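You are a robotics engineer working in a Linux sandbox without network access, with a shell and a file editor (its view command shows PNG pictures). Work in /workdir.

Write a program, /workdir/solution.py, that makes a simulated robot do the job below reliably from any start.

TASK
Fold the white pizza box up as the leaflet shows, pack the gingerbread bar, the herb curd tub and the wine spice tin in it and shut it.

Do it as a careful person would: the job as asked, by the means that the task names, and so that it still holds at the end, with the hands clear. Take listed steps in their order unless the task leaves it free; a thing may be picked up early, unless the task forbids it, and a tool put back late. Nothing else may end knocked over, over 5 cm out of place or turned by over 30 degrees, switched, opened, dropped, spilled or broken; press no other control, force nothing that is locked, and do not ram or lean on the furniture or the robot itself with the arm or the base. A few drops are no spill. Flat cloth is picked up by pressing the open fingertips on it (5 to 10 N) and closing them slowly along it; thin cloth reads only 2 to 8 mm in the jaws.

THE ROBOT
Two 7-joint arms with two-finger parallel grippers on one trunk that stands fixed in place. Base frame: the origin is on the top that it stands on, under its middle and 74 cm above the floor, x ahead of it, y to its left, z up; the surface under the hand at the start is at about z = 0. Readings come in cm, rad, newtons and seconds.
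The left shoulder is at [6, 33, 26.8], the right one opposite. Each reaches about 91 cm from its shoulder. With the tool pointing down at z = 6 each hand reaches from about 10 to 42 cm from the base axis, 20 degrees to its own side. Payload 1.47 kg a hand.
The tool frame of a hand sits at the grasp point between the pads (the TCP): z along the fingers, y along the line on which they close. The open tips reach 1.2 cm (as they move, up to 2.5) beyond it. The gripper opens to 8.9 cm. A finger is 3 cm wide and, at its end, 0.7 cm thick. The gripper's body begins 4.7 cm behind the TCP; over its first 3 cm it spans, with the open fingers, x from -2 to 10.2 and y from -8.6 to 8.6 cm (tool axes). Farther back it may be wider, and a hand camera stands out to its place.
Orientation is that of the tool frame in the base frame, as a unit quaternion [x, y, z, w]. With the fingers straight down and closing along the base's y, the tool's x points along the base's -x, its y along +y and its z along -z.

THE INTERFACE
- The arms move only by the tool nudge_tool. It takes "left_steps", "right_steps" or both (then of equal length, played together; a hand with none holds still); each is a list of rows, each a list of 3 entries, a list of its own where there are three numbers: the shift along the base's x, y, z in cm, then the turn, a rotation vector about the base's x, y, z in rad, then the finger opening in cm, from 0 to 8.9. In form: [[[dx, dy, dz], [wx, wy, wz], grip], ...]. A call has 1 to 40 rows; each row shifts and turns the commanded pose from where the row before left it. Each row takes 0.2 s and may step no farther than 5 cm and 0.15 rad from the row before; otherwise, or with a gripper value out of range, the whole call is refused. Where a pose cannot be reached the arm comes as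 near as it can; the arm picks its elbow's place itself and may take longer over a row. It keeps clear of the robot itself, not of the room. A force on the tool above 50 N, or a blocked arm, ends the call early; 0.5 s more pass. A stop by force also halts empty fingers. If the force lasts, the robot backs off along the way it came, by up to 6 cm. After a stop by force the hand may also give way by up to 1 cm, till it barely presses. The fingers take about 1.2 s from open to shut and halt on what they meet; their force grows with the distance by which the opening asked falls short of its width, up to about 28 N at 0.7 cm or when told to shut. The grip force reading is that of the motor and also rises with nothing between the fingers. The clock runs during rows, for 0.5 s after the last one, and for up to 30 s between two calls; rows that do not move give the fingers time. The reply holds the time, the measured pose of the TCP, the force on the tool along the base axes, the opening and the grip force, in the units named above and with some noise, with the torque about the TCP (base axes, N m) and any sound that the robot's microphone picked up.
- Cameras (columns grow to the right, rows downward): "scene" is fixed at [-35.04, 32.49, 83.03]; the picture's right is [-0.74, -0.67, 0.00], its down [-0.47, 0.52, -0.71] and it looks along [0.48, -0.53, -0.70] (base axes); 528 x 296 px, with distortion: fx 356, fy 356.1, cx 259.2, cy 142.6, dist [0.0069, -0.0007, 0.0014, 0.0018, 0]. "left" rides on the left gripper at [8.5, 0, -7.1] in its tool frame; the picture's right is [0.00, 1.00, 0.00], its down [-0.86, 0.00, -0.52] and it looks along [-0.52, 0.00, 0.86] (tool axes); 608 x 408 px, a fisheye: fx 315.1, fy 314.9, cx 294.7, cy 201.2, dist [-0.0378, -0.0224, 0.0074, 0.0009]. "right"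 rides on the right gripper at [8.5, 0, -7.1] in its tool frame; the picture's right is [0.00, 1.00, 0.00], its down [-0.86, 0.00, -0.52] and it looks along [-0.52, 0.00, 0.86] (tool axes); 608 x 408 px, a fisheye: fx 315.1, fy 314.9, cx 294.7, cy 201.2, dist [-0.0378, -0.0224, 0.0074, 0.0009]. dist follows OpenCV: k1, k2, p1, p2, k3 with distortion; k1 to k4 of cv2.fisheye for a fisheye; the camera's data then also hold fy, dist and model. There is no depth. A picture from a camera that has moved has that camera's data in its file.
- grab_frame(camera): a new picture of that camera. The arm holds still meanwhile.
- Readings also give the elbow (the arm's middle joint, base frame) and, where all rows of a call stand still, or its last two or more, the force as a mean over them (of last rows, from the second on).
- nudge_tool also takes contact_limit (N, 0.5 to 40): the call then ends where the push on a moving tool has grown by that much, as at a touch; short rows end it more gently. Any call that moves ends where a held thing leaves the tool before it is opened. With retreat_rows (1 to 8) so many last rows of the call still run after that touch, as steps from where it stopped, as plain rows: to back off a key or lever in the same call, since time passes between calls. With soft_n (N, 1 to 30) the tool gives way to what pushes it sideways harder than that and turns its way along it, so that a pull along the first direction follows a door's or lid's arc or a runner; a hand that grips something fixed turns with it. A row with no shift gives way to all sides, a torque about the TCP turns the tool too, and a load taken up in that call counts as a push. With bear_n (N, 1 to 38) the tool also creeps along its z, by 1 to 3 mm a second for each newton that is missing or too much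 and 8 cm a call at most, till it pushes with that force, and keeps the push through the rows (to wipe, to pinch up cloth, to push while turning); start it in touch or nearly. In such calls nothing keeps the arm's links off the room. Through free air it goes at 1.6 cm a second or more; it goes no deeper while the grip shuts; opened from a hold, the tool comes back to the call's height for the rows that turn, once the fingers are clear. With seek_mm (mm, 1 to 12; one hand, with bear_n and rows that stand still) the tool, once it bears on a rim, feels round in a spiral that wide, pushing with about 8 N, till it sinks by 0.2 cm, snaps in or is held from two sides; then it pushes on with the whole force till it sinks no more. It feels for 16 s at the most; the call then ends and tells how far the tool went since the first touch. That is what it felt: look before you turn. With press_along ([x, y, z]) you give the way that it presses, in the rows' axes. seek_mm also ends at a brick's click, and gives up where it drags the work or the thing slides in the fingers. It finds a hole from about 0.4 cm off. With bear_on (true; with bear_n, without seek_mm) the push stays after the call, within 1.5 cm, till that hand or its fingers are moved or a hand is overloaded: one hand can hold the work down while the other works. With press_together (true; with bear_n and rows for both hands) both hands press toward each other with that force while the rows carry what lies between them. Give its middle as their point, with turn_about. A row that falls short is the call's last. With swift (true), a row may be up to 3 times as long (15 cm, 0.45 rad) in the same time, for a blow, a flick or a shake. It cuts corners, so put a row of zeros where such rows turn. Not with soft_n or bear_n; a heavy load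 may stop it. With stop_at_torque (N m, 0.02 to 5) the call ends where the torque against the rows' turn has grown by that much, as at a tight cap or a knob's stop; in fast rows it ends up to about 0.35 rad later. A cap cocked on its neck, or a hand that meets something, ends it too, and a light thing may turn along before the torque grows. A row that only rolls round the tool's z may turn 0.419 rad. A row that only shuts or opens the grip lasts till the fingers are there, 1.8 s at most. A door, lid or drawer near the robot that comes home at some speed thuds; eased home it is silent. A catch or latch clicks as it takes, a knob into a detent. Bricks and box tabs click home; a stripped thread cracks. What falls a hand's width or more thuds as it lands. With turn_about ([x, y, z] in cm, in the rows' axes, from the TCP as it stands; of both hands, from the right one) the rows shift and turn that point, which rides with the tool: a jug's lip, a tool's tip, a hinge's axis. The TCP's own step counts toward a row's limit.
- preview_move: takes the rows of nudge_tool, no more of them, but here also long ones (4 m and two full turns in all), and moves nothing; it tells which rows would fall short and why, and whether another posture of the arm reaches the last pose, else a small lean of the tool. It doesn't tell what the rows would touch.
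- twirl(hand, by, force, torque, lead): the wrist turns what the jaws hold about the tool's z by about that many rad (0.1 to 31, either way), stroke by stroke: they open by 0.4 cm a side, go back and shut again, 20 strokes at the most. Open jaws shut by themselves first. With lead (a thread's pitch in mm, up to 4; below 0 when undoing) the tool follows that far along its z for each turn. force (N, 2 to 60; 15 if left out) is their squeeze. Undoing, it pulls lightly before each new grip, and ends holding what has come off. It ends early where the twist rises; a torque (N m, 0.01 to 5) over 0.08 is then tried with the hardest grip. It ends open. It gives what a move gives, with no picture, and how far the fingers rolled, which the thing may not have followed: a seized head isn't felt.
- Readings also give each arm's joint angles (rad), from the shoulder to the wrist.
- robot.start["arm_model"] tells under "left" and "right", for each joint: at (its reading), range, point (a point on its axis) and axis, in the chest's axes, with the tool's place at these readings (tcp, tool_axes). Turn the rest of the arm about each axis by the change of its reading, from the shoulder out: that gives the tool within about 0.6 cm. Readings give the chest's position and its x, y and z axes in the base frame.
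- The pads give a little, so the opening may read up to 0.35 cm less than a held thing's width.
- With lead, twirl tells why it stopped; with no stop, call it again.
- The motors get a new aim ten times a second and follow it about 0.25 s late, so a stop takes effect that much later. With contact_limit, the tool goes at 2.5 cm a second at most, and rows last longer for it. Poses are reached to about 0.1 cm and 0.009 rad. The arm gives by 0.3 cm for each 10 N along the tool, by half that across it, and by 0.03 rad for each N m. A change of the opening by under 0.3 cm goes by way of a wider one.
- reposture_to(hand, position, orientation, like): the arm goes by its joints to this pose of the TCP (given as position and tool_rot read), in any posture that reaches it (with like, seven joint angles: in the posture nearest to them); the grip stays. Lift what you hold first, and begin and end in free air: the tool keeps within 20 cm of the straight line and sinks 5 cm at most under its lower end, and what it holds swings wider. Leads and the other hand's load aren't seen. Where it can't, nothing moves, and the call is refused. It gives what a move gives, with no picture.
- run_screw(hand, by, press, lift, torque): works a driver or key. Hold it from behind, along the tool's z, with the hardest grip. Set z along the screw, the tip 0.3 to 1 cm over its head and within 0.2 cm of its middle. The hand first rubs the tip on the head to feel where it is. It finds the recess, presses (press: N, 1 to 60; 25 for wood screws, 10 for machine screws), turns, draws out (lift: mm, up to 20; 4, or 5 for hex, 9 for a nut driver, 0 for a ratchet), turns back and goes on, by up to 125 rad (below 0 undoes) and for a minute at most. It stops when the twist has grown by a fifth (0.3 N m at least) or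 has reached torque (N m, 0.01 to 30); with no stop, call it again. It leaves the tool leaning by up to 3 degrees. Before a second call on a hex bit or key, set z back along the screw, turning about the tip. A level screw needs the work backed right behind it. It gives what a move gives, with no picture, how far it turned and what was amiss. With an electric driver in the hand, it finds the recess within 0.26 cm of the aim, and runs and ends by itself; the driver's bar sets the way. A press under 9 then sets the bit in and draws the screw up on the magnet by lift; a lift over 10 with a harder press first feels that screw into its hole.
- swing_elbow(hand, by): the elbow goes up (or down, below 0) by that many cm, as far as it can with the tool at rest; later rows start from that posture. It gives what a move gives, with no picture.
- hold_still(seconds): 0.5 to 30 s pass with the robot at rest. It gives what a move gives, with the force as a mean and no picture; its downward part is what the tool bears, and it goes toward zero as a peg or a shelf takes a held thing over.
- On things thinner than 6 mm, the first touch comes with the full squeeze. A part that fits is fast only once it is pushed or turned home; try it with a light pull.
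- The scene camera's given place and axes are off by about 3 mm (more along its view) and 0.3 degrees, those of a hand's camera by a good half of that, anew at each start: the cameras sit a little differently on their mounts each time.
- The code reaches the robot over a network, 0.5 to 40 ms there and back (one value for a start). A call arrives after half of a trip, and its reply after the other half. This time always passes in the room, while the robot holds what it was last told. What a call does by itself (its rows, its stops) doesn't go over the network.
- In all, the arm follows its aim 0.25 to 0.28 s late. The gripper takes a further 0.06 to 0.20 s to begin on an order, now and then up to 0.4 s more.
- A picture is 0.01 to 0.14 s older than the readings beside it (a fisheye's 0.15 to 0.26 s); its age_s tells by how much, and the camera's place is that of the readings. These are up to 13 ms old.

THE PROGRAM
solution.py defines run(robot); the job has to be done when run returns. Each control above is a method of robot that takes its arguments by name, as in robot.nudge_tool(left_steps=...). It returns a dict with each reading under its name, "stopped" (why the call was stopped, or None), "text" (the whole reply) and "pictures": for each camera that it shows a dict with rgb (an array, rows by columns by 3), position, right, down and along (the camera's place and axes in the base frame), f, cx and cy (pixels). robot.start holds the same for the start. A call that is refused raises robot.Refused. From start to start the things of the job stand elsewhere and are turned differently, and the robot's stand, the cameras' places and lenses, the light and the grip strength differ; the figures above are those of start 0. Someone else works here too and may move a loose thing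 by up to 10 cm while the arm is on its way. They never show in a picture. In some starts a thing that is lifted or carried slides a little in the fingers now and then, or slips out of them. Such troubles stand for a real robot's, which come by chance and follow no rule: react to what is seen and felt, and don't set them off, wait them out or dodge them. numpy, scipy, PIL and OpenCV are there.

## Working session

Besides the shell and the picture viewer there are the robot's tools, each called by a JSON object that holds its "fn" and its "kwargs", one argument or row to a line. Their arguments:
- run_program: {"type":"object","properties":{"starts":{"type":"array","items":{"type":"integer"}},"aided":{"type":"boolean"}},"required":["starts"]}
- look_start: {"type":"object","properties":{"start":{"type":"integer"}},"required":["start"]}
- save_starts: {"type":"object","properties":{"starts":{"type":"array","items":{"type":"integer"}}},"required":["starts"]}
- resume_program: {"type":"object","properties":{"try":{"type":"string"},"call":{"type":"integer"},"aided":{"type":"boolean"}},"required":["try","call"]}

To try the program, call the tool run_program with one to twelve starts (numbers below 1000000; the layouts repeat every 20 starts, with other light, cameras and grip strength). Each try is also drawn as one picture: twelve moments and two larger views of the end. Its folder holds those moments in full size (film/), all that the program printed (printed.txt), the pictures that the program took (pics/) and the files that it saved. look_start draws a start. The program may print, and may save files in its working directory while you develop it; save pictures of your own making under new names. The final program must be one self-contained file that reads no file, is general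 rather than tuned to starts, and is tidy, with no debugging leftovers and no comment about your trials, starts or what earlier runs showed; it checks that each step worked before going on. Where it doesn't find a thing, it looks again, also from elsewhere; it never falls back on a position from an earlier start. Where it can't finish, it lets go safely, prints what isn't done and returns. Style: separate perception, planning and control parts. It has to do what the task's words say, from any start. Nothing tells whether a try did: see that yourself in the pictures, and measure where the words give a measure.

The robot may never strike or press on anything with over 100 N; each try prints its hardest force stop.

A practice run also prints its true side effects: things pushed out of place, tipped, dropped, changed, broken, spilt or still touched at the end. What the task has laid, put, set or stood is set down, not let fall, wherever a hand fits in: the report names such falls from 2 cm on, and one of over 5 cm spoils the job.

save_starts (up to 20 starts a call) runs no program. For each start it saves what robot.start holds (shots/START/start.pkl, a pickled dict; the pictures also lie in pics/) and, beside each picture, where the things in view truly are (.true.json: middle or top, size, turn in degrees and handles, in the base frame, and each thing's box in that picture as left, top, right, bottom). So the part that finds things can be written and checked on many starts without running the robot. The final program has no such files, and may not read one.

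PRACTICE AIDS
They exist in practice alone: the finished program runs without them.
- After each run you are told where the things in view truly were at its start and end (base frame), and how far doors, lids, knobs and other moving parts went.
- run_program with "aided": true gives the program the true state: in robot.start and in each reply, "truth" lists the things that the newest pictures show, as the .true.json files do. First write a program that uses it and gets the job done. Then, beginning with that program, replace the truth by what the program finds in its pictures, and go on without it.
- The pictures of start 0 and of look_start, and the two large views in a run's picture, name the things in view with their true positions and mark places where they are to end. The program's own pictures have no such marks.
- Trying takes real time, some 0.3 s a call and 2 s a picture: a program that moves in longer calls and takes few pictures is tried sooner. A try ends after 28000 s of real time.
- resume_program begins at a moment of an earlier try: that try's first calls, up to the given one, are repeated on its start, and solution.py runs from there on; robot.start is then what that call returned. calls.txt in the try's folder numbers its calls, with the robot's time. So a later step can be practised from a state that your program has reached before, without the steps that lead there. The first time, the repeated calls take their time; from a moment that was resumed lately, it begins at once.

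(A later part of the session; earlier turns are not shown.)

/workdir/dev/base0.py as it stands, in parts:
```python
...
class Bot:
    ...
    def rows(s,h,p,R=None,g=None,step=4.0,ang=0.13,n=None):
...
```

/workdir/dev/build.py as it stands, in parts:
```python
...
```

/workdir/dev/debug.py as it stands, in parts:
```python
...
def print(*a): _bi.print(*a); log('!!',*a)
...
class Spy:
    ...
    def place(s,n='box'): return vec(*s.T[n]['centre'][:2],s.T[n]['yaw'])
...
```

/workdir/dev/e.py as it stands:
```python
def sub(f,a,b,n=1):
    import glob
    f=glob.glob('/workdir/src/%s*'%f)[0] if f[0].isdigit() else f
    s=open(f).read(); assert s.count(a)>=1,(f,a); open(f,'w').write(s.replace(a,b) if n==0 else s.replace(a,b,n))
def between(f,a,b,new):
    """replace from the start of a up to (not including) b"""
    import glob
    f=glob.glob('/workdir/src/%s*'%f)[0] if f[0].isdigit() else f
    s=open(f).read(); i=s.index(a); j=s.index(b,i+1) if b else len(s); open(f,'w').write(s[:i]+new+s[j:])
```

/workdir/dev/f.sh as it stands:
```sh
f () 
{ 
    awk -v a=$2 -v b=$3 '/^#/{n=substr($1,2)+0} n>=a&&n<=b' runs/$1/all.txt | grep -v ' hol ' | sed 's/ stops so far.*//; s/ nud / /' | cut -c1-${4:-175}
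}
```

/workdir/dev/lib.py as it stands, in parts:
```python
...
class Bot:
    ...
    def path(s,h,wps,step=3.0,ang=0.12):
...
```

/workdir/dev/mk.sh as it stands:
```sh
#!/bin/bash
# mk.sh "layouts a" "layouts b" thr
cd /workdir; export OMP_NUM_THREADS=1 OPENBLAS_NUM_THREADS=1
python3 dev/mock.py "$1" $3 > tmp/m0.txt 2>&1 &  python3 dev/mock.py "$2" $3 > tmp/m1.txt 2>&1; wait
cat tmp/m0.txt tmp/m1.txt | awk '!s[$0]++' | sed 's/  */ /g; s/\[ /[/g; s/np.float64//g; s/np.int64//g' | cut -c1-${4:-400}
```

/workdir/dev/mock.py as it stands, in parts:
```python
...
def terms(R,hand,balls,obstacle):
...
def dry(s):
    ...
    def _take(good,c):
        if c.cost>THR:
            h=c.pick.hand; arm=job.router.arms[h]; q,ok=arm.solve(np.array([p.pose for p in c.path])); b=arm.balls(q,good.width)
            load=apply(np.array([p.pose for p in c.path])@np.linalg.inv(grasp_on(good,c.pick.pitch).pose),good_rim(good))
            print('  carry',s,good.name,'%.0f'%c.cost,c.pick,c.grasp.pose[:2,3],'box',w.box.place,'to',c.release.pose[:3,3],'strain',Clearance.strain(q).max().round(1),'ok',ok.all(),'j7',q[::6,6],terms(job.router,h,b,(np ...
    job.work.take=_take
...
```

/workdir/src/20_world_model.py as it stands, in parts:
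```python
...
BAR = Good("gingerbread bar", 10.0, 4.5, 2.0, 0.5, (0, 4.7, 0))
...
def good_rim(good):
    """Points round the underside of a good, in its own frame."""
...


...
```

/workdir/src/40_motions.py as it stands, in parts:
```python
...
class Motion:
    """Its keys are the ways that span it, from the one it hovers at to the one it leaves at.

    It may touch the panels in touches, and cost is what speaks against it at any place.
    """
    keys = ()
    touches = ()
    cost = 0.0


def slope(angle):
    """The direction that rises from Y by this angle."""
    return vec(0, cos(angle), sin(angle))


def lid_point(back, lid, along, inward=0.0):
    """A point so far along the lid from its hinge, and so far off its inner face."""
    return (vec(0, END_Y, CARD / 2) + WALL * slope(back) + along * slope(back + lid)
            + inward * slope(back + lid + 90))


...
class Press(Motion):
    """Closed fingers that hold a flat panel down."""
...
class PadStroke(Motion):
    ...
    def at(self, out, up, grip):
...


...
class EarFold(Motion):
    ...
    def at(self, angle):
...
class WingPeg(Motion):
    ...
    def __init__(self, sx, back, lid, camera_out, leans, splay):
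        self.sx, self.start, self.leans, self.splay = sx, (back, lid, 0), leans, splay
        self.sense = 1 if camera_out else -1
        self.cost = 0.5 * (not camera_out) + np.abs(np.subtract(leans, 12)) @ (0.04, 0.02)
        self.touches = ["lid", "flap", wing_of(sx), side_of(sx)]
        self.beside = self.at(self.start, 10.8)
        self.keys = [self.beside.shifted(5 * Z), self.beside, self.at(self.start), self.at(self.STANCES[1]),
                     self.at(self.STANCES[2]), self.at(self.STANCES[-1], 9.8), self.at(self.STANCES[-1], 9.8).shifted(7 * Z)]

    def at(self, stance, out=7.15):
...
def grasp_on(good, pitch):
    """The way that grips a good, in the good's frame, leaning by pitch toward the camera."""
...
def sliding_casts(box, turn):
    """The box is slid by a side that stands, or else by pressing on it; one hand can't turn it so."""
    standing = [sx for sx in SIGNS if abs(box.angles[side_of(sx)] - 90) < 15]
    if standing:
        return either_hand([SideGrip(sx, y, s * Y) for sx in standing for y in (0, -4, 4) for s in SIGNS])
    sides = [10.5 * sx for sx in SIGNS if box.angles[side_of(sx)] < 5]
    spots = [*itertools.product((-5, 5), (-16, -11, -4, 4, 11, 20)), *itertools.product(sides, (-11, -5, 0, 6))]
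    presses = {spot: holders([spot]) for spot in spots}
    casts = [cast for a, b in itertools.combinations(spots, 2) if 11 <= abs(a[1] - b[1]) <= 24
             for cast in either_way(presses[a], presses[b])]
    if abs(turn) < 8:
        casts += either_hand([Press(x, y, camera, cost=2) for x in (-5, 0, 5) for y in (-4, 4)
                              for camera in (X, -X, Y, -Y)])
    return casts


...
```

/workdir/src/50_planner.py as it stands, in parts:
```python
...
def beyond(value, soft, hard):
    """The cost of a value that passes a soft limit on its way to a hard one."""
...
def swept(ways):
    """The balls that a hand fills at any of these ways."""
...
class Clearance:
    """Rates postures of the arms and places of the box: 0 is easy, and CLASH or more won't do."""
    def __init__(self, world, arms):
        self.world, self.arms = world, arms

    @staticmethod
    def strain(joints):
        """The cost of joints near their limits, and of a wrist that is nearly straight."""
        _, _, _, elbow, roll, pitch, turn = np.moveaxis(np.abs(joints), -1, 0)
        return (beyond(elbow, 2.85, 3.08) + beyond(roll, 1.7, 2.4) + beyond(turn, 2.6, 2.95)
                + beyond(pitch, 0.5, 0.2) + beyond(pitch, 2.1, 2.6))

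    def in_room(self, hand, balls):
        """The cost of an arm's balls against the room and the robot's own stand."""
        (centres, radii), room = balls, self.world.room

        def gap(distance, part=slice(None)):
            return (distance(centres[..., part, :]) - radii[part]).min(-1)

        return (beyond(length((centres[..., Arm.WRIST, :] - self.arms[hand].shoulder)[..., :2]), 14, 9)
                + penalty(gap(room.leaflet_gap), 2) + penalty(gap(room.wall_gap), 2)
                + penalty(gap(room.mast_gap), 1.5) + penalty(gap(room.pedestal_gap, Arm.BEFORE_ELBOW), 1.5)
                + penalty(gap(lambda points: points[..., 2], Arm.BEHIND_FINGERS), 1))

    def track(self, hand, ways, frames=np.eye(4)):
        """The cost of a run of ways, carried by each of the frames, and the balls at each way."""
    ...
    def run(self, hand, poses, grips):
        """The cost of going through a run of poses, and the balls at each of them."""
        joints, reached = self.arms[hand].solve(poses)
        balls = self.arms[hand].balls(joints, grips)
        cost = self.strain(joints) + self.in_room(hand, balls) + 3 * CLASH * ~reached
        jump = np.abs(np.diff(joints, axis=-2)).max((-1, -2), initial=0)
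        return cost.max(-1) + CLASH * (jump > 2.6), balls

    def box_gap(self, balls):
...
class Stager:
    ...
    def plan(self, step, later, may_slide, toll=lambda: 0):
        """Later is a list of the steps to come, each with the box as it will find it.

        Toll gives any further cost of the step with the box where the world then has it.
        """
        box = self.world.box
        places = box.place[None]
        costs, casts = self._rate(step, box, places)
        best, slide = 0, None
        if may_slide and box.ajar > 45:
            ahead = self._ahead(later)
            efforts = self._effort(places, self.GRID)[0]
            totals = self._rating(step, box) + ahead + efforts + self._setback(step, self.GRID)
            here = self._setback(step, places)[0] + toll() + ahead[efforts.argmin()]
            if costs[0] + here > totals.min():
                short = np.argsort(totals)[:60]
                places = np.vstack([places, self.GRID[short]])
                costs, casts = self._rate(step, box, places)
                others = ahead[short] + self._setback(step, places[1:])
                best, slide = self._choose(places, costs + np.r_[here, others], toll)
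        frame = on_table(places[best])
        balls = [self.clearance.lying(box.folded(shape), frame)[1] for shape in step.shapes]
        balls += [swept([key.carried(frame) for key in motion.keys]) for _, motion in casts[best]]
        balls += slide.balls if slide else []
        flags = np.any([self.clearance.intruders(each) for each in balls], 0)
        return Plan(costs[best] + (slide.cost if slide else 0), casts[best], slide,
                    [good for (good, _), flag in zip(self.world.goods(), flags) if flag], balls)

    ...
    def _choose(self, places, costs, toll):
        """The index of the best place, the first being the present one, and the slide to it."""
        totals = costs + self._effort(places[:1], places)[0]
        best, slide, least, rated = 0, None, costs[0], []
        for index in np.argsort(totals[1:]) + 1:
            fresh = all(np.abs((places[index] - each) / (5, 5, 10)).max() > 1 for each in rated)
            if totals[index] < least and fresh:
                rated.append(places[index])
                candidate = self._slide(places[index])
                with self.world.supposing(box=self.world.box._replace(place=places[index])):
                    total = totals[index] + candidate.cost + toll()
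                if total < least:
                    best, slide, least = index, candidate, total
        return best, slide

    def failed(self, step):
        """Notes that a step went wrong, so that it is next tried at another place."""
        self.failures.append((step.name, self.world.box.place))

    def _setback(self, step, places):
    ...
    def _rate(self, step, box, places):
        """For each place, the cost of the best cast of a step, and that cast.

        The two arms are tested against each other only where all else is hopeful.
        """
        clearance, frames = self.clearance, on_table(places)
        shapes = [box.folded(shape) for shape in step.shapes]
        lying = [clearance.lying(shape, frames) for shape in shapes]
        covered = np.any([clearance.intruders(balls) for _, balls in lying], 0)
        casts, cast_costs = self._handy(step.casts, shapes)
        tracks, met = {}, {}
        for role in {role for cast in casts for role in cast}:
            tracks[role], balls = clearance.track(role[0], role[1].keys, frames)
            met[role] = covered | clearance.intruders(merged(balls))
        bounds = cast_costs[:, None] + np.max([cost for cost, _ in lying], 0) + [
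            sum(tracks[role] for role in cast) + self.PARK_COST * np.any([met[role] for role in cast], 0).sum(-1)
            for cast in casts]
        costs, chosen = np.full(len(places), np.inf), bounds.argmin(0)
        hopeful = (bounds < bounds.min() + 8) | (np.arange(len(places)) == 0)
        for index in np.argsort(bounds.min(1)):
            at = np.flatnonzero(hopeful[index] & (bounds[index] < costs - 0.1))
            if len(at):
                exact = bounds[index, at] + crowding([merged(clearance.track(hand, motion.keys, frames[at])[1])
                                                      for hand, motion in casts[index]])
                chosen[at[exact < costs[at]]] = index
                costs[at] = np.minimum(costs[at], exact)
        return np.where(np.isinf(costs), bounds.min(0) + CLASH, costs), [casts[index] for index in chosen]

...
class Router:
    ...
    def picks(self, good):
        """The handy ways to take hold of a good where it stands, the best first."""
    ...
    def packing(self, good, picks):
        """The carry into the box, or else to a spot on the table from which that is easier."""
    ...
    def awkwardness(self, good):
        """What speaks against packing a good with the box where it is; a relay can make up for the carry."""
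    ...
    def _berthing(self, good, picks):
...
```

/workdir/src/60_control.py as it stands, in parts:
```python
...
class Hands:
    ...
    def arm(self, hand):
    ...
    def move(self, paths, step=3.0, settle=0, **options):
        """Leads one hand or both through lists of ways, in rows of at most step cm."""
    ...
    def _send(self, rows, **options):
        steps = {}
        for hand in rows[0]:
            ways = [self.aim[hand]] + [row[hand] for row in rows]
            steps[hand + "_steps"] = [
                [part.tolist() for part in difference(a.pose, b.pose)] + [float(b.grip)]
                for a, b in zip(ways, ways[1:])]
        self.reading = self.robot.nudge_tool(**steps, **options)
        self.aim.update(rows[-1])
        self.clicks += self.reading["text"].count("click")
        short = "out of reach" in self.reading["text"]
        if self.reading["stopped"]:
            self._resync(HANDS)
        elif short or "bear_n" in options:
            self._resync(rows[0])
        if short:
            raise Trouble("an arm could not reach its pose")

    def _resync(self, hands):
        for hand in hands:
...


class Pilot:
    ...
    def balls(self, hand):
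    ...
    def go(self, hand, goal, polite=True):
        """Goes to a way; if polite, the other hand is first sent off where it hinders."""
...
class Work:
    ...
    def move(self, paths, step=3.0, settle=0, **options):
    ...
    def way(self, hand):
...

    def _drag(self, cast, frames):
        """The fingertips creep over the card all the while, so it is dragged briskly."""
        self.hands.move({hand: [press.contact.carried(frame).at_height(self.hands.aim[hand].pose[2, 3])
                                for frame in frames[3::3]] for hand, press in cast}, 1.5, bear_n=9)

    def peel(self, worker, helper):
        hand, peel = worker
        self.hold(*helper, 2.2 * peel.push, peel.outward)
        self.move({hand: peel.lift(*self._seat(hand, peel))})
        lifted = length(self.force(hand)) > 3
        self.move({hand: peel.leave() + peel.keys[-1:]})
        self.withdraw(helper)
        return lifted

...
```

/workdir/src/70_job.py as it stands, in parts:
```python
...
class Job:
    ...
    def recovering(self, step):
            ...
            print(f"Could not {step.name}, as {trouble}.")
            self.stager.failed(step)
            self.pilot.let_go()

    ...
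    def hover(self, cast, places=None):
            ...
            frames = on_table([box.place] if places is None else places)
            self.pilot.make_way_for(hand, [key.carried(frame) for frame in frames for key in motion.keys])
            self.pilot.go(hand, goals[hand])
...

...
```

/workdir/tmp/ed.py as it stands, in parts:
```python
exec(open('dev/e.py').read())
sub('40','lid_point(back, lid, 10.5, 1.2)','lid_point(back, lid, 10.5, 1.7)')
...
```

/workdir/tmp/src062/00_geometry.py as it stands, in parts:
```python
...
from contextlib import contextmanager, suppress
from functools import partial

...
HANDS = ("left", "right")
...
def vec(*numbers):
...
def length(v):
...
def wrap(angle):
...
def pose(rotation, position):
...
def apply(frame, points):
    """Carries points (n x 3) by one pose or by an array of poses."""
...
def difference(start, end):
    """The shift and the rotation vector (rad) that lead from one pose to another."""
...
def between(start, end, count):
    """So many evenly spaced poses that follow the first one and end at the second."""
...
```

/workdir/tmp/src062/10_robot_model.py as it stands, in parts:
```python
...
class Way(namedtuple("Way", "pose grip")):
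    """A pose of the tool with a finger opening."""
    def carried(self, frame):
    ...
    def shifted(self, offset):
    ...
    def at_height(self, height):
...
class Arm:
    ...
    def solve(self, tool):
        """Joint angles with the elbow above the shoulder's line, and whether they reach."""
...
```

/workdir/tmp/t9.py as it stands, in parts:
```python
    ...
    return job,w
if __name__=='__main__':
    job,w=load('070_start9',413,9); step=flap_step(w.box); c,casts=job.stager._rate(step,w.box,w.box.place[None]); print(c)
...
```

```bash
cd /workdir && . dev/f.sh; f 070_start7 563 578 120 | cut -c1-140; sed -n '/^#309/,/^#392/p' runs/070_start10/log.txt | cut -c1-150;  sed -n '/^#555/,/^#610/p' runs/070_start9/log.txt | cut -c1-150; sed -n '/^#13 /,/^#180/p' runs/070_start15/log.txt | cut -c1-150
```

```text
#563 1024 rep L(-29.87 29.79 17.53) w0.04 F(0 -0 0) q[ 0.1 -0.2 -0.   2.4 -0.2  0.8 -2.4] d(0.1 -0.1 0) 
#564 1026 L(-29.84 37.61 8.65) w8.05 F(-1 -1 0) d(0.1 -0.1 0) WT=83 IW=96 BW=35 Ld=14 F=58 LW=63 LBE=85 RS=90 RW=64 RBE=
>>>   carry herb curd tub left 210 12 c3.8 [55.7 29.8] to [ 15.9  -3.1 269.8] true [ 56.1  30.  -44. ]
#571 1032 L(-30.02 37.67 1.39) w8.05 F(-0 -1 -1) d(0.1 -0.1 0) WT=83 IW=96 BW=35 Ld=14 F=58 LW=63 LBE=85 RS=90 RW=64 RBE
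#572 1034 L(-30.10 37.83 0.48) w0.02 F(0 -0 -0) d(0.1 -0.1 0) WT=83 IW=96 BW=35 Ld=14 F=58 LW=63 LBE=85 RS=90 RW=64 RBE=
>>> !! Could not pack the herb curd tub, as the fingers did not close on the herb curd tub.
#573 1036 L(-29.51 36.57 7.20) w0.02 F(0 1 0) d(0.1 -0.1 0) WT=83 IW=96 BW=35 Ld=14 F=58 LW=63 LBE=85 RS=90 RW=64 RBE=85
#574 1039 rep L(-20.19 6.57 32.32) w0.02 F(0 0 0) q[-0.4 -1.  -0.   2.6  0.8  1.9 -1.9] d(0.1 -0.1 0) 
>>>   saw [ 18.1  -0.1 270. ]
>>>   slide R:SideGrip to [ 32.   8. 165.] c0.0+0.5 
#309   saw [ 33.8  23.8 134.8] FW=5(1?) WT=8(12?) IW=8(4?)
#309 == roll the front wall into its slots t565
#309   slide R:SideGrip to [ 34.  28. 150.] c0.0+0.7 
#327   saw [ 34.1  28.1 150.5]
#327   cast L:FrontRoll R:Press c5.7 ['wine spice tin']
#327   slide R:SideGrip to [ 34.  28. 150.] c0.0+0.7 
#344   saw [ 34.1  28.2 150.2]
#344   cast L:FrontRoll R:Press c5.7 ['wine spice tin']
#344   slide R:SideGrip to [ 34.  28. 150.] c0.0+0.7 
#361   saw [ 33.9  27.9 150. ]
#392   saw [ 33.2  27.5 151. ] moved [-0.7 -0.4  1. ] FW=90(90?) WT=82(81) IW=107(98?)
#555   saw [ 13.9  -0.2 179.5] BW=28(30?) Ld=23(21) RW=63(64)
#555 == pack gingerbread bar
#565   carry gingerbread bar right 0 -24 c34.4 [  2.2 -49.2] to [ 30.  18. 150.] true [   3.   -48.8 -140. ]
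#577 REFUSED reposture_to it found no way there; nothing moved
#583   saw [ 13.7   0.  179.5]
#592   carry gingerbread bar left 180 12 c2.7 [30.4 18.1] to [ 13.7  -4.7 359.5] true [ 30.1  18.1 -30. ]
#607   saw [ 13.6  -0.1 180. ] err [-0.3 -0.2  1. ]
#607   at [  -0.1    4.4 -182. ]
#607 == pack herb curd tub
#607   slide R:SideGrip to [ 18.   8. 210.] c0.0+1.2 
#626   saw [ 17.9   8.  210. ]
#635   carry herb curd tub left 45 0 c8.4 [ 0.1 10. ] to [ 13.9   8.3 390. ] true [ 0.4 10.  58. ]
#649   saw [ 17.9   7.9 210.2]
#649   at [   3.1   -2.6 -210.2]
#649 == pack wine spice tin
#658   carry wine spice tin left 0 24 c2.5 [42.4 40.2] to [ 19.6  11.5 390.2] true [42. 40. 78.]
#672   saw [ 17.8   8.1 210.5]
#672   at [  -3.3   -2.3 -210.5]
#672 == lower the lid with its wings inside t1227
#672   slide R:SideGrip to [ 34.  28. 285.] c1.2+1.3 
#691   saw [ 33.5  27.9 284.8]
#712   saw [ 31.3  26.8 280.2] moved [-2.2 -1.1 -4.5] BW=89(87) Ld=46(49) F=56(58)
#712 == tuck in the flap t1290
#712   cast L:FlapFinger R:LidFinger c25.4 
#733   saw [ 31.1  26.7 280.5] BW=94(90) Ld=80(82) F=80(96)
#733 == press the lid shut t1328
#748   saw [ 31.1  26.7 280.5] BW=91(90) Ld=88(89)
#748 END cpu 210 real 1407 FW=89 WT=82 IW=97 BW=90 Ld=89 LS=89 LW=88 RS=89 RW=88
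#13   saw [ 12.2 -15.9 183. ]
#13 == lift the left side t18
#13   slide L:Press R:Press to [ 14. -16. 165.] c1.4+1.2 
#29   saw [ 14.3 -16.6 172.5] moved [ 0.3 -0.6  7.5]
#57   saw [ 14.4 -16.5 172.8] LS=24(19)
#57 == fold up the left side t118
#57   slide L:Press to [ 12. -12. 165.] c2.0+3.5 
#72   saw [ 13.3 -14.6 174. ] moved [ 1.3 -2.6  9. ]
#72   cast L:SideFold R:Press c63.2 
#72   slide L:Press R:Press to [ 12. -12. 165.] c3.3+3.5 
#90   saw [ 12.7 -13.1 169.2] moved [ 0.7 -1.1  4.2]
#90   cast L:SideFold R:Press c25.4 
#90   slide L:Press to [ 12. -12. 165.] c2.0+3.5 
#104   saw [ 12.6 -12.9 169.2] moved [ 0.6 -0.9  4.2]
#104   cast L:SideFold R:Press c25.2 
#104   slide L:Press to [ 12. -12. 165.] c2.0+3.5 
#118   saw [ 12.5 -12.8 169.2] moved [ 0.5 -0.8  4.2]
#118   cast L:SideFold R:Press c25.1 
#144   saw [ 12.7 -12.7 169.5] LS=94(93) LFE=-40(-41) LBE=-39(-41)
#144 == lift the right side t290
#144   slide L:SideGrip to [ 24.  12. 165.] c4.9+3.6 ['wine spice tin', 'herb curd tub']
#153   carry wine spice tin left 225 12 c1.2 [23.3 12.1] to [ 54.  32. 225.] true [  23.3   12.  -163. ]
#168   saw [ 12.6 -12.7 169.5]
#168   slide L:SideGrip to [ 24.  16. 165.] c2.3+2.6 ['herb curd tub']
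#177   carry herb curd tub left 330 12 c1.7 [24.  20.5] to [ 44.  32. 315.] true [ 24.   20.5 103. ]
#191   saw [ 12.7 -12.7 169.5]
#191   slide L:SideGrip to [ 24.  16. 165.] c0.3+0.6 
#209   saw [ 23.8  16.1 165. ]
#238   saw [ 23.5  16.3 165. ] RS=22(16?)
#238 == fold up the right side t436
#266   saw [ 23.3  16.3 165.8] RS=91(91?) RFE=-40(-39) RBE=-39(-39)
#266 == fold in the left front ear t489
#286   saw [ 23.3  16.2 166. ] LS=90(88?) LFE=83(83)
#286 == fold in the right front ear t530
#286   slide R:SideGrip to [ 30.   8. 135.] c0.1+2.9 
#305   saw [ 30.1   8.  135.2]
#326   saw [ 30.1   8.  135. ] RS=87(87) RFE=83(81)
#326 == fold in the left back ear t606
#326   slide R:SideGrip to [ 26.   4. 135.] c0.0+0.6 
#345   saw [ 26.1   3.9 135. ]
#365   saw [ 26.    3.9 135. ] LS=90(88) LBE=81(83)
#365 == fold in the right back ear t670
#386   saw [ 26.1   4.  135. ] RS=85(86) RBE=81(81)
#386 == lift the front wall t715
#413   saw [ 26.1   4.  135. ] FW=1(1) WT=8(5?) IW=9(12?)
#413 == roll the front wall into its slots t766
#441   saw [ 25.5   3.8 135. ] FW=94(90) WT=82(82) IW=99(97)
#441 == lift the lid t824
#441   slide L:SideGrip to [ 20.   4. 180.] c1.3+0.5 
#459   saw [ 20.    4.1 179.8]
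#493   saw [ 19.8   5.2 179.2] moved [-0.2  1.1 -0.5] BW=15(16) Ld=6(4) F=4(9)
#493 == raise the back wall and the lid t906
#521   saw [ 19.8   5.  179.2] BW=30(31) Ld=6(5) F=2(0)
#521 == crease the lid and fold in the flap t951
#548   saw [ 20.    4.6 180. ] BW=38(34?) Ld=8(12) F=59(57)
#548 == fold in the left wing t1000
#548   slide R:SideGrip to [ 24.  16. 300.] c0.8+0.3 
#567   saw [ 24.3  16.  300.5]
#593   saw [ 24.1  16.  300.5] BW=34(34) Ld=9(9) LW=68(64)
#593 == fold in the right wing t1076
#593   slide R:SideGrip to [ 18.  16. 300.] c0.0+0.1 
#611   saw [ 18.1  16.2 300.5]
#638   saw [ 18.   16.2 300.5] BW=36(34) Ld=7(9) RW=68(64)
#638 == pack gingerbread bar
#648   carry gingerbread bar right 180 24 c3.2 [ 24.6 -55.3] to [ 22.   18.6 300.5] true [ 24.1 -55.1 142. ]
#663   saw [ 18.   16.2 300.5]
#663   at [  -0.1    4.8 -180.5]
#663 == pack herb curd tub
#663   slide R:SideGrip to [ 30.   8. 300.] c0.3+2.7 
#671 !! Could not pack the herb curd tub, as an arm could not reach its pose.
#680   saw [ 18.   16.3 300.5]
#680   slide R:SideGrip to [ 30.   8. 300.] c0.4+2.7 
#688 !! Could not pack the herb curd tub, as an arm could not reach its pose.
#697   saw [ 18.   16.3 300.5]
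#697   slide R:SideGrip to [ 30.   8. 300.] c0.4+2.7 
#705 !! Could not pack the herb curd tub, as an arm could not reach its pose.
#714   saw [ 18.   16.3 300.5]
#714   slide R:SideGrip to [ 30.   8. 300.] c0.4+2.7 
#722 !! Could not pack the herb curd tub, as an arm could not reach its pose.
#731   saw [ 18.   16.3 300.5]
#731   slide R:SideGrip to [ 30.   8. 300.] c0.4+2.7 
#739 !! Could not pack the herb curd tub, as an arm could not reach its pose.
#748   saw [ 18.   16.2 300.8]
#748   slide R:SideGrip to [ 30.   8. 300.] c0.4+2.7 
#756 !! Could not pack the herb curd tub, as an arm could not reach its pose.
#765   saw [ 18.1  16.2 300.8]
#765   slide R:SideGrip to [ 30.   8. 300.] c0.3+2.7 
#773 !! Could not pack the herb curd tub, as an arm could not reach its pose.
#782   saw [ 18.   16.2 301. ]
#782   slide R:SideGrip to [ 30.   8. 300.] c0.5+2.7 
#802   saw [ 30.1   8.  300.5]
#811   carry herb curd tub left 45 12 c5.3 [44.3 32. ] to [ 29.8   4.  300.5] true [44.3 31.8 88. ]
#826   saw [ 30.1   8.  300.5]
#826   at [   3.3   -2.3 -300.5]
#826 == pack wine spice tin
#835   carry wine spice tin left 120 24 c4.4 [53.5 32.2] to [ 26.4   9.7 300.5] true [  53.7   31.7 -163. ]
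#850   saw [ 30.1   8.  300.5]
#850   at [  -3.5   -2.2 -300.5]
#850 == lower the lid with its wings inside t1500
#873   saw [ 28.8   7.5 306.2] moved [-1.3 -0.5  5.8] BW=86(84) Ld=64(67) F=58(57)
#873 == tuck in the flap t1530
#893   saw [ 28.7   7.6 305.8] BW=92(87) Ld=84(87) F=91(91)
#893 == press the lid shut t1569
#908   saw [ 28.9   7.6 306.2] BW=90(88) Ld=90(92)
#908 END cpu 239 real 1568 FW=90 WT=82 IW=97 BW=88 Ld=92 F=87 LS=90 LW=88 RS=89 RW=88
```

```bash
cd /workdir && head -20 src/00_geometry.py && python3 - <<'E'
exec(open('dev/e.py').read())
sub('40','''    touches = ()
    cost = 0.0

''','''    touches = ()
    cost = 0.0

    @cached_property
    def trail(self):
        """The keys, with more ways between those that lie far apart."""
        ways = self.keys[:1]
        for start, end in zip(self.keys, self.keys[1:]):
            offset, turn = difference(start.pose, end.pose)
            count = int((length(offset) + 12 * length(turn)) / 10) + 1
            ways += [Way(each, end.grip) for each in between(start.pose, end.pose, count)]
        return ways

''')
sub('40','''        self.keys = [self.beside.shifted(5 * Z), self.beside, self.at(self.start), self.at(self.STANCES[1]),
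                     self.at(self.STANCES[2]), self.at(self.STANCES[-1], 9.8), self.at(self.STANCES[-1], 9.8).shifted(7 * Z)]
''','''        last = self.at(self.STANCES[-1], 9.8)
        self.keys = [self.beside.shifted(5 * Z), self.beside, *map(self.at, (self.start, *self.STANCES[:3])),
                     last, last.shifted(7 * Z)]
''')
sub('40','Press(x, y, camera, cost=2)','Press(x, y, camera, cost=2 + abs(turn) / 2)')
sub('50','clearance.track(role[0], role[1].keys, frames)','clearance.track(role[0], role[1].trail, frames)')
sub('50','swept([key.carried(frame) for key in motion.keys])','swept([way.carried(frame) for way in motion.trail])')
sub('70','[key.carried(frame) for frame in frames for key in motion.keys]','[way.carried(frame) for frame in frames for way in motion.trail]')
sub('50','''        self.world, self.arms = world, arms

    @staticmethod''','''        self.world, self.arms = world, arms
        self.mishaps = {hand: [] for hand in HANDS}

    @staticmethod''')
sub('50','''        jump = np.abs(np.diff''','''        for mishap in self.mishaps[hand]:
            cost += 3 * (length(((poses - mishap) * (10, 10, 10, 1)).reshape(*cost.shape, 16)) < 5)
        jump = np.abs(np.diff''')
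sub('50','''        """The cost of going through a run of poses, and the balls at each of them."""''','''        """The cost of going through a run of poses, and the balls at each of them.

        Poses near one at which the hand has had a mishap cost more.
        """''')
sub('50','beyond(elbow, 2.85, 3.08)','beyond(elbow, 2.72, 3.08)')
sub('50','beyond(pitch, 0.5, 0.2)','beyond(pitch, 0.58, 0.2)')
sub('50','Arm.BEFORE_ELBOW), 1.5)','Arm.BEFORE_ELBOW), 2.2)')
sub('50','''            if totals[index] < least and fresh:''','''            elsewhere = np.abs(wrap(places[index] - places[0]) / (0.7, 0.7, 2)).max() > 1
            if totals[index] < least and fresh and elsewhere:''')
sub('50','''    def failed(self, step):
        """Notes that a step went wrong, so that it is next tried at another place."""
        self.failures.append((step.name, self.world.box.place))
''','''    def failed(self, step, poses):
        """Notes that a step went wrong with the hands at these poses, so that it is next tried otherwise."""
        self.failures.append((step.name, self.world.box.place))
        for hand, each in poses.items():
            self.clearance.mishaps[hand].append(each)
''')
sub('70','self.stager.failed(step)','self.stager.failed(step, {hand: self.hands.pose(hand) for hand in HANDS})')
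sub('60','''        short = "out of reach" in self.reading["text"]
''','''        short = "out of reach" in self.reading["text"] and not all(map(self._arrived, rows[0]))
''')
sub('60','''    def _resync(self, hands):''','''    def _arrived(self, hand):
        offset, turn = difference(self.pose(hand), self.aim[hand].pose)
        return length(offset) < 0.5 and length(turn) < 0.05

    def _resync(self, hands):''')
between('60','    def _drag(self, cast, frames):','    def peel(self','''    def _drag(self, cast, frames):
        """The fingertips slip on the card, so each goes somewhat farther than its spot is to go."""
        paths = {}
        for hand, press in cast:
            ways = [press.contact.carried(frame).at_height(self.hands.aim[hand].pose[2, 3]) for frame in frames[::3]]
            offsets = [way.pose[:3, 3] - ways[0].pose[:3, 3] for way in ways]
            more = 0.08 + 0.8 / max(length(offsets[-1]), 1)
            paths[hand] = [way.shifted(more * offset) for way, offset in zip(ways[1:], offsets[1:])]
        self.hands.move(paths, 1.0, bear_n=9)

''')
sub('00','import partial','import cached_property, partial')
E
cat > tmp/t10.py <<'E'
src=open('tmp/t9.py').read(); exec(src[:src.index("if __name__")])
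job,w=load('070_start9',555,9); R=job.router
c=R.packing(BAR,R.picks(BAR)); good=BAR
h=c.pick.hand; arm=job.router.arms[h]; q,ok=arm.solve(np.array([p.pose for p in c.path])); b=arm.balls(q,good.width)
load=apply(np.array([p.pose for p in c.path])@np.linalg.inv(grasp_on(good,c.pick.pitch).pose),good_rim(good))
print('%.0f'%c.cost,c.pick,c.grasp.pose[:2,3],'to',c.release.pose[:3,3],'strain',Clearance.strain(q).max().round(1),'ok',ok.all(),'j7',q[::6,6],terms(job.router,h,b,(np.zeros((1,3))-99,vec(1))),'load %.1f'%job.stager.clearance.box_gap((load,0)).min(), np.array([p.pose[:2,3] for p in c.path[::3]]).tolist())
print(R.awkwardness(BAR), R._berthing(BAR,R.picks(BAR)).cost)
E
python3 tmp/t10.py | cut -c1-600; for r in runs/069_* runs/070_*; do grep -A1 "slide .:Press" $r/log.txt | grep -v "^--" | cut -c1-90 | paste - - | sed 's/  */ /g'; done
```

```text
"""Fold a pizza box from its flat blank, pack three goods in it and shut it.

The parts of this file: geometry, models, perception, motions, planning, control and the job.
Lengths are in cm, forces in N and angles in degrees, but for joint angles, which are in rad.
Poses are 4 x 4 matrices. The box frame lies under the middle of the base panel, with Y toward
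the lid and Z up.
"""
import itertools
import re
from collections import namedtuple
from contextlib import contextmanager, suppress
from functools import partial

import cv2
import numpy as np
from scipy.ndimage import maximum_filter1d
from scipy.spatial.transform import Rotation

# ======================================================================================
# Geometry
17 Pick(cost=np.float64(4.630301820695085), hand='right', turn=np.int64(0), pitch=-24) [  2.4 -49.8] to [30.8 17.5  3.1] strain 2.8 ok True j7 [-2.9 -2.6 -2.5 -2.3 -2. ]  leaf 1.6(18, 17) wall 9.3(1, 20) mast 15.0(24, 28) ped 4.3(4, 21) box 0.2 other 150.7 wrist 17.6 load 1.2 [[2.40351156542257, -49.820447602562325], [17.179923128378416, -46.07719335720489], [23.636123104920262, -38.76390516469284], [27.366303330032434, -30.281501728141322], [29.42989251584441, -21.104403465654727], [30.411749240417244, -11.550644700836594], [30.7150893771172, -1.9235874699881332], [30.763048011480922, 7.80574
16.0 106.01320854464159
#13 slide L:Press R:Press to [ 28. 0. 165.] c1.0+0.5 	#29 saw [ 25.7 -2.4 165.2] moved [-2.3 -2.4 0.2]
#13 slide L:Press R:Press to [ 14. -16. 165.] c1.4+1.2 	#29 saw [ 14.3 -16.6 172.5] moved [ 0.3 -0.6 7.5]
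#57 slide L:Press to [ 12. -12. 165.] c2.0+3.5 	#72 saw [ 13.3 -14.6 174. ] moved [ 1.3 -2.6 9. ]
#72 slide L:Press R:Press to [ 12. -12. 165.] c3.3+3.5 	#90 saw [ 12.7 -13.1 169.2] moved [ 0.7 -1.1 4.2]
#90 slide L:Press to [ 12. -12. 165.] c2.0+3.5 	#104 saw [ 12.6 -12.9 169.2] moved [ 0.6 -0.9 4.2]
#104 slide L:Press to [ 12. -12. 165.] c2.0+3.5 	#118 saw [ 12.5 -12.8 169.2] moved [ 0.5 -0.8 4.2]
#40 slide R:Press L:Press to [ 20. -12. 165.] c1.8+0.9 	#49 STOP stopped in row 3 (right hand): the force on the tool passed its limit at 50 N (th
```

```bash
cd /workdir && python3 dev/build.py && echo 'import resource; print("maxrss MB",resource.getrusage(resource.RUSAGE_SELF).ru_maxrss/1024)' >> dev/mock.py; dev/mk.sh "(15,)" "(16,)" 99 900; free -m
```

```text
2740 lines
15 85s v0 sight 0.95 0.82 >12,-12,165(3) peelL3 sideL4 hL:48,32(1) wL:56,26(2) >22,4,165(0) peelR1 >30,8,135(0) sideR2 earL2 earL3 >26,4,135(0) earR2 earR1 peelL1 rontL1 >24,8,165(0) lidR4 lidR3 lidR4 >26,24,150(0) wingR1 >34,24,195(0) wingR1 >26,20,270(0) pkR0 gR:30,19(4) >34,24,180(0) pkR1 hL:30,26(3) pkR1 wR:37,26(4) lidL3 flapL0 lidR0
maxrss MB 420.2265625
16 99s v8 sight 0.99 0.97 >16,16,180(3) peelL1 gL:32,-40(3) >16,4,180(2) sideL2 hL:46,38(1) >24,16,165(0) peelR1 sideR4 >20,12,165(0) earL4 >22,-4,165(4) earL7 >22,15,165(1) earL3 earR4 peelL2 >22,12,165(0) rontL4 lidR11 >24,15,165(0) lidR5 >16,4,180(0) lidR2 >16,16,270(0) wingL3 wingL3 pkR0 gL:20,16(4) >20,16,270(0) pkR1 hL:17,12(5) pkR1 wL:17,19(5) >22,16,255(3) lidL8 flapL4 lidR0
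maxrss MB 444.328125
               total        used        free      shared  buff/cache   available
Mem:            3984         358        3556          13         302        3626
Swap:              0           0           0
```

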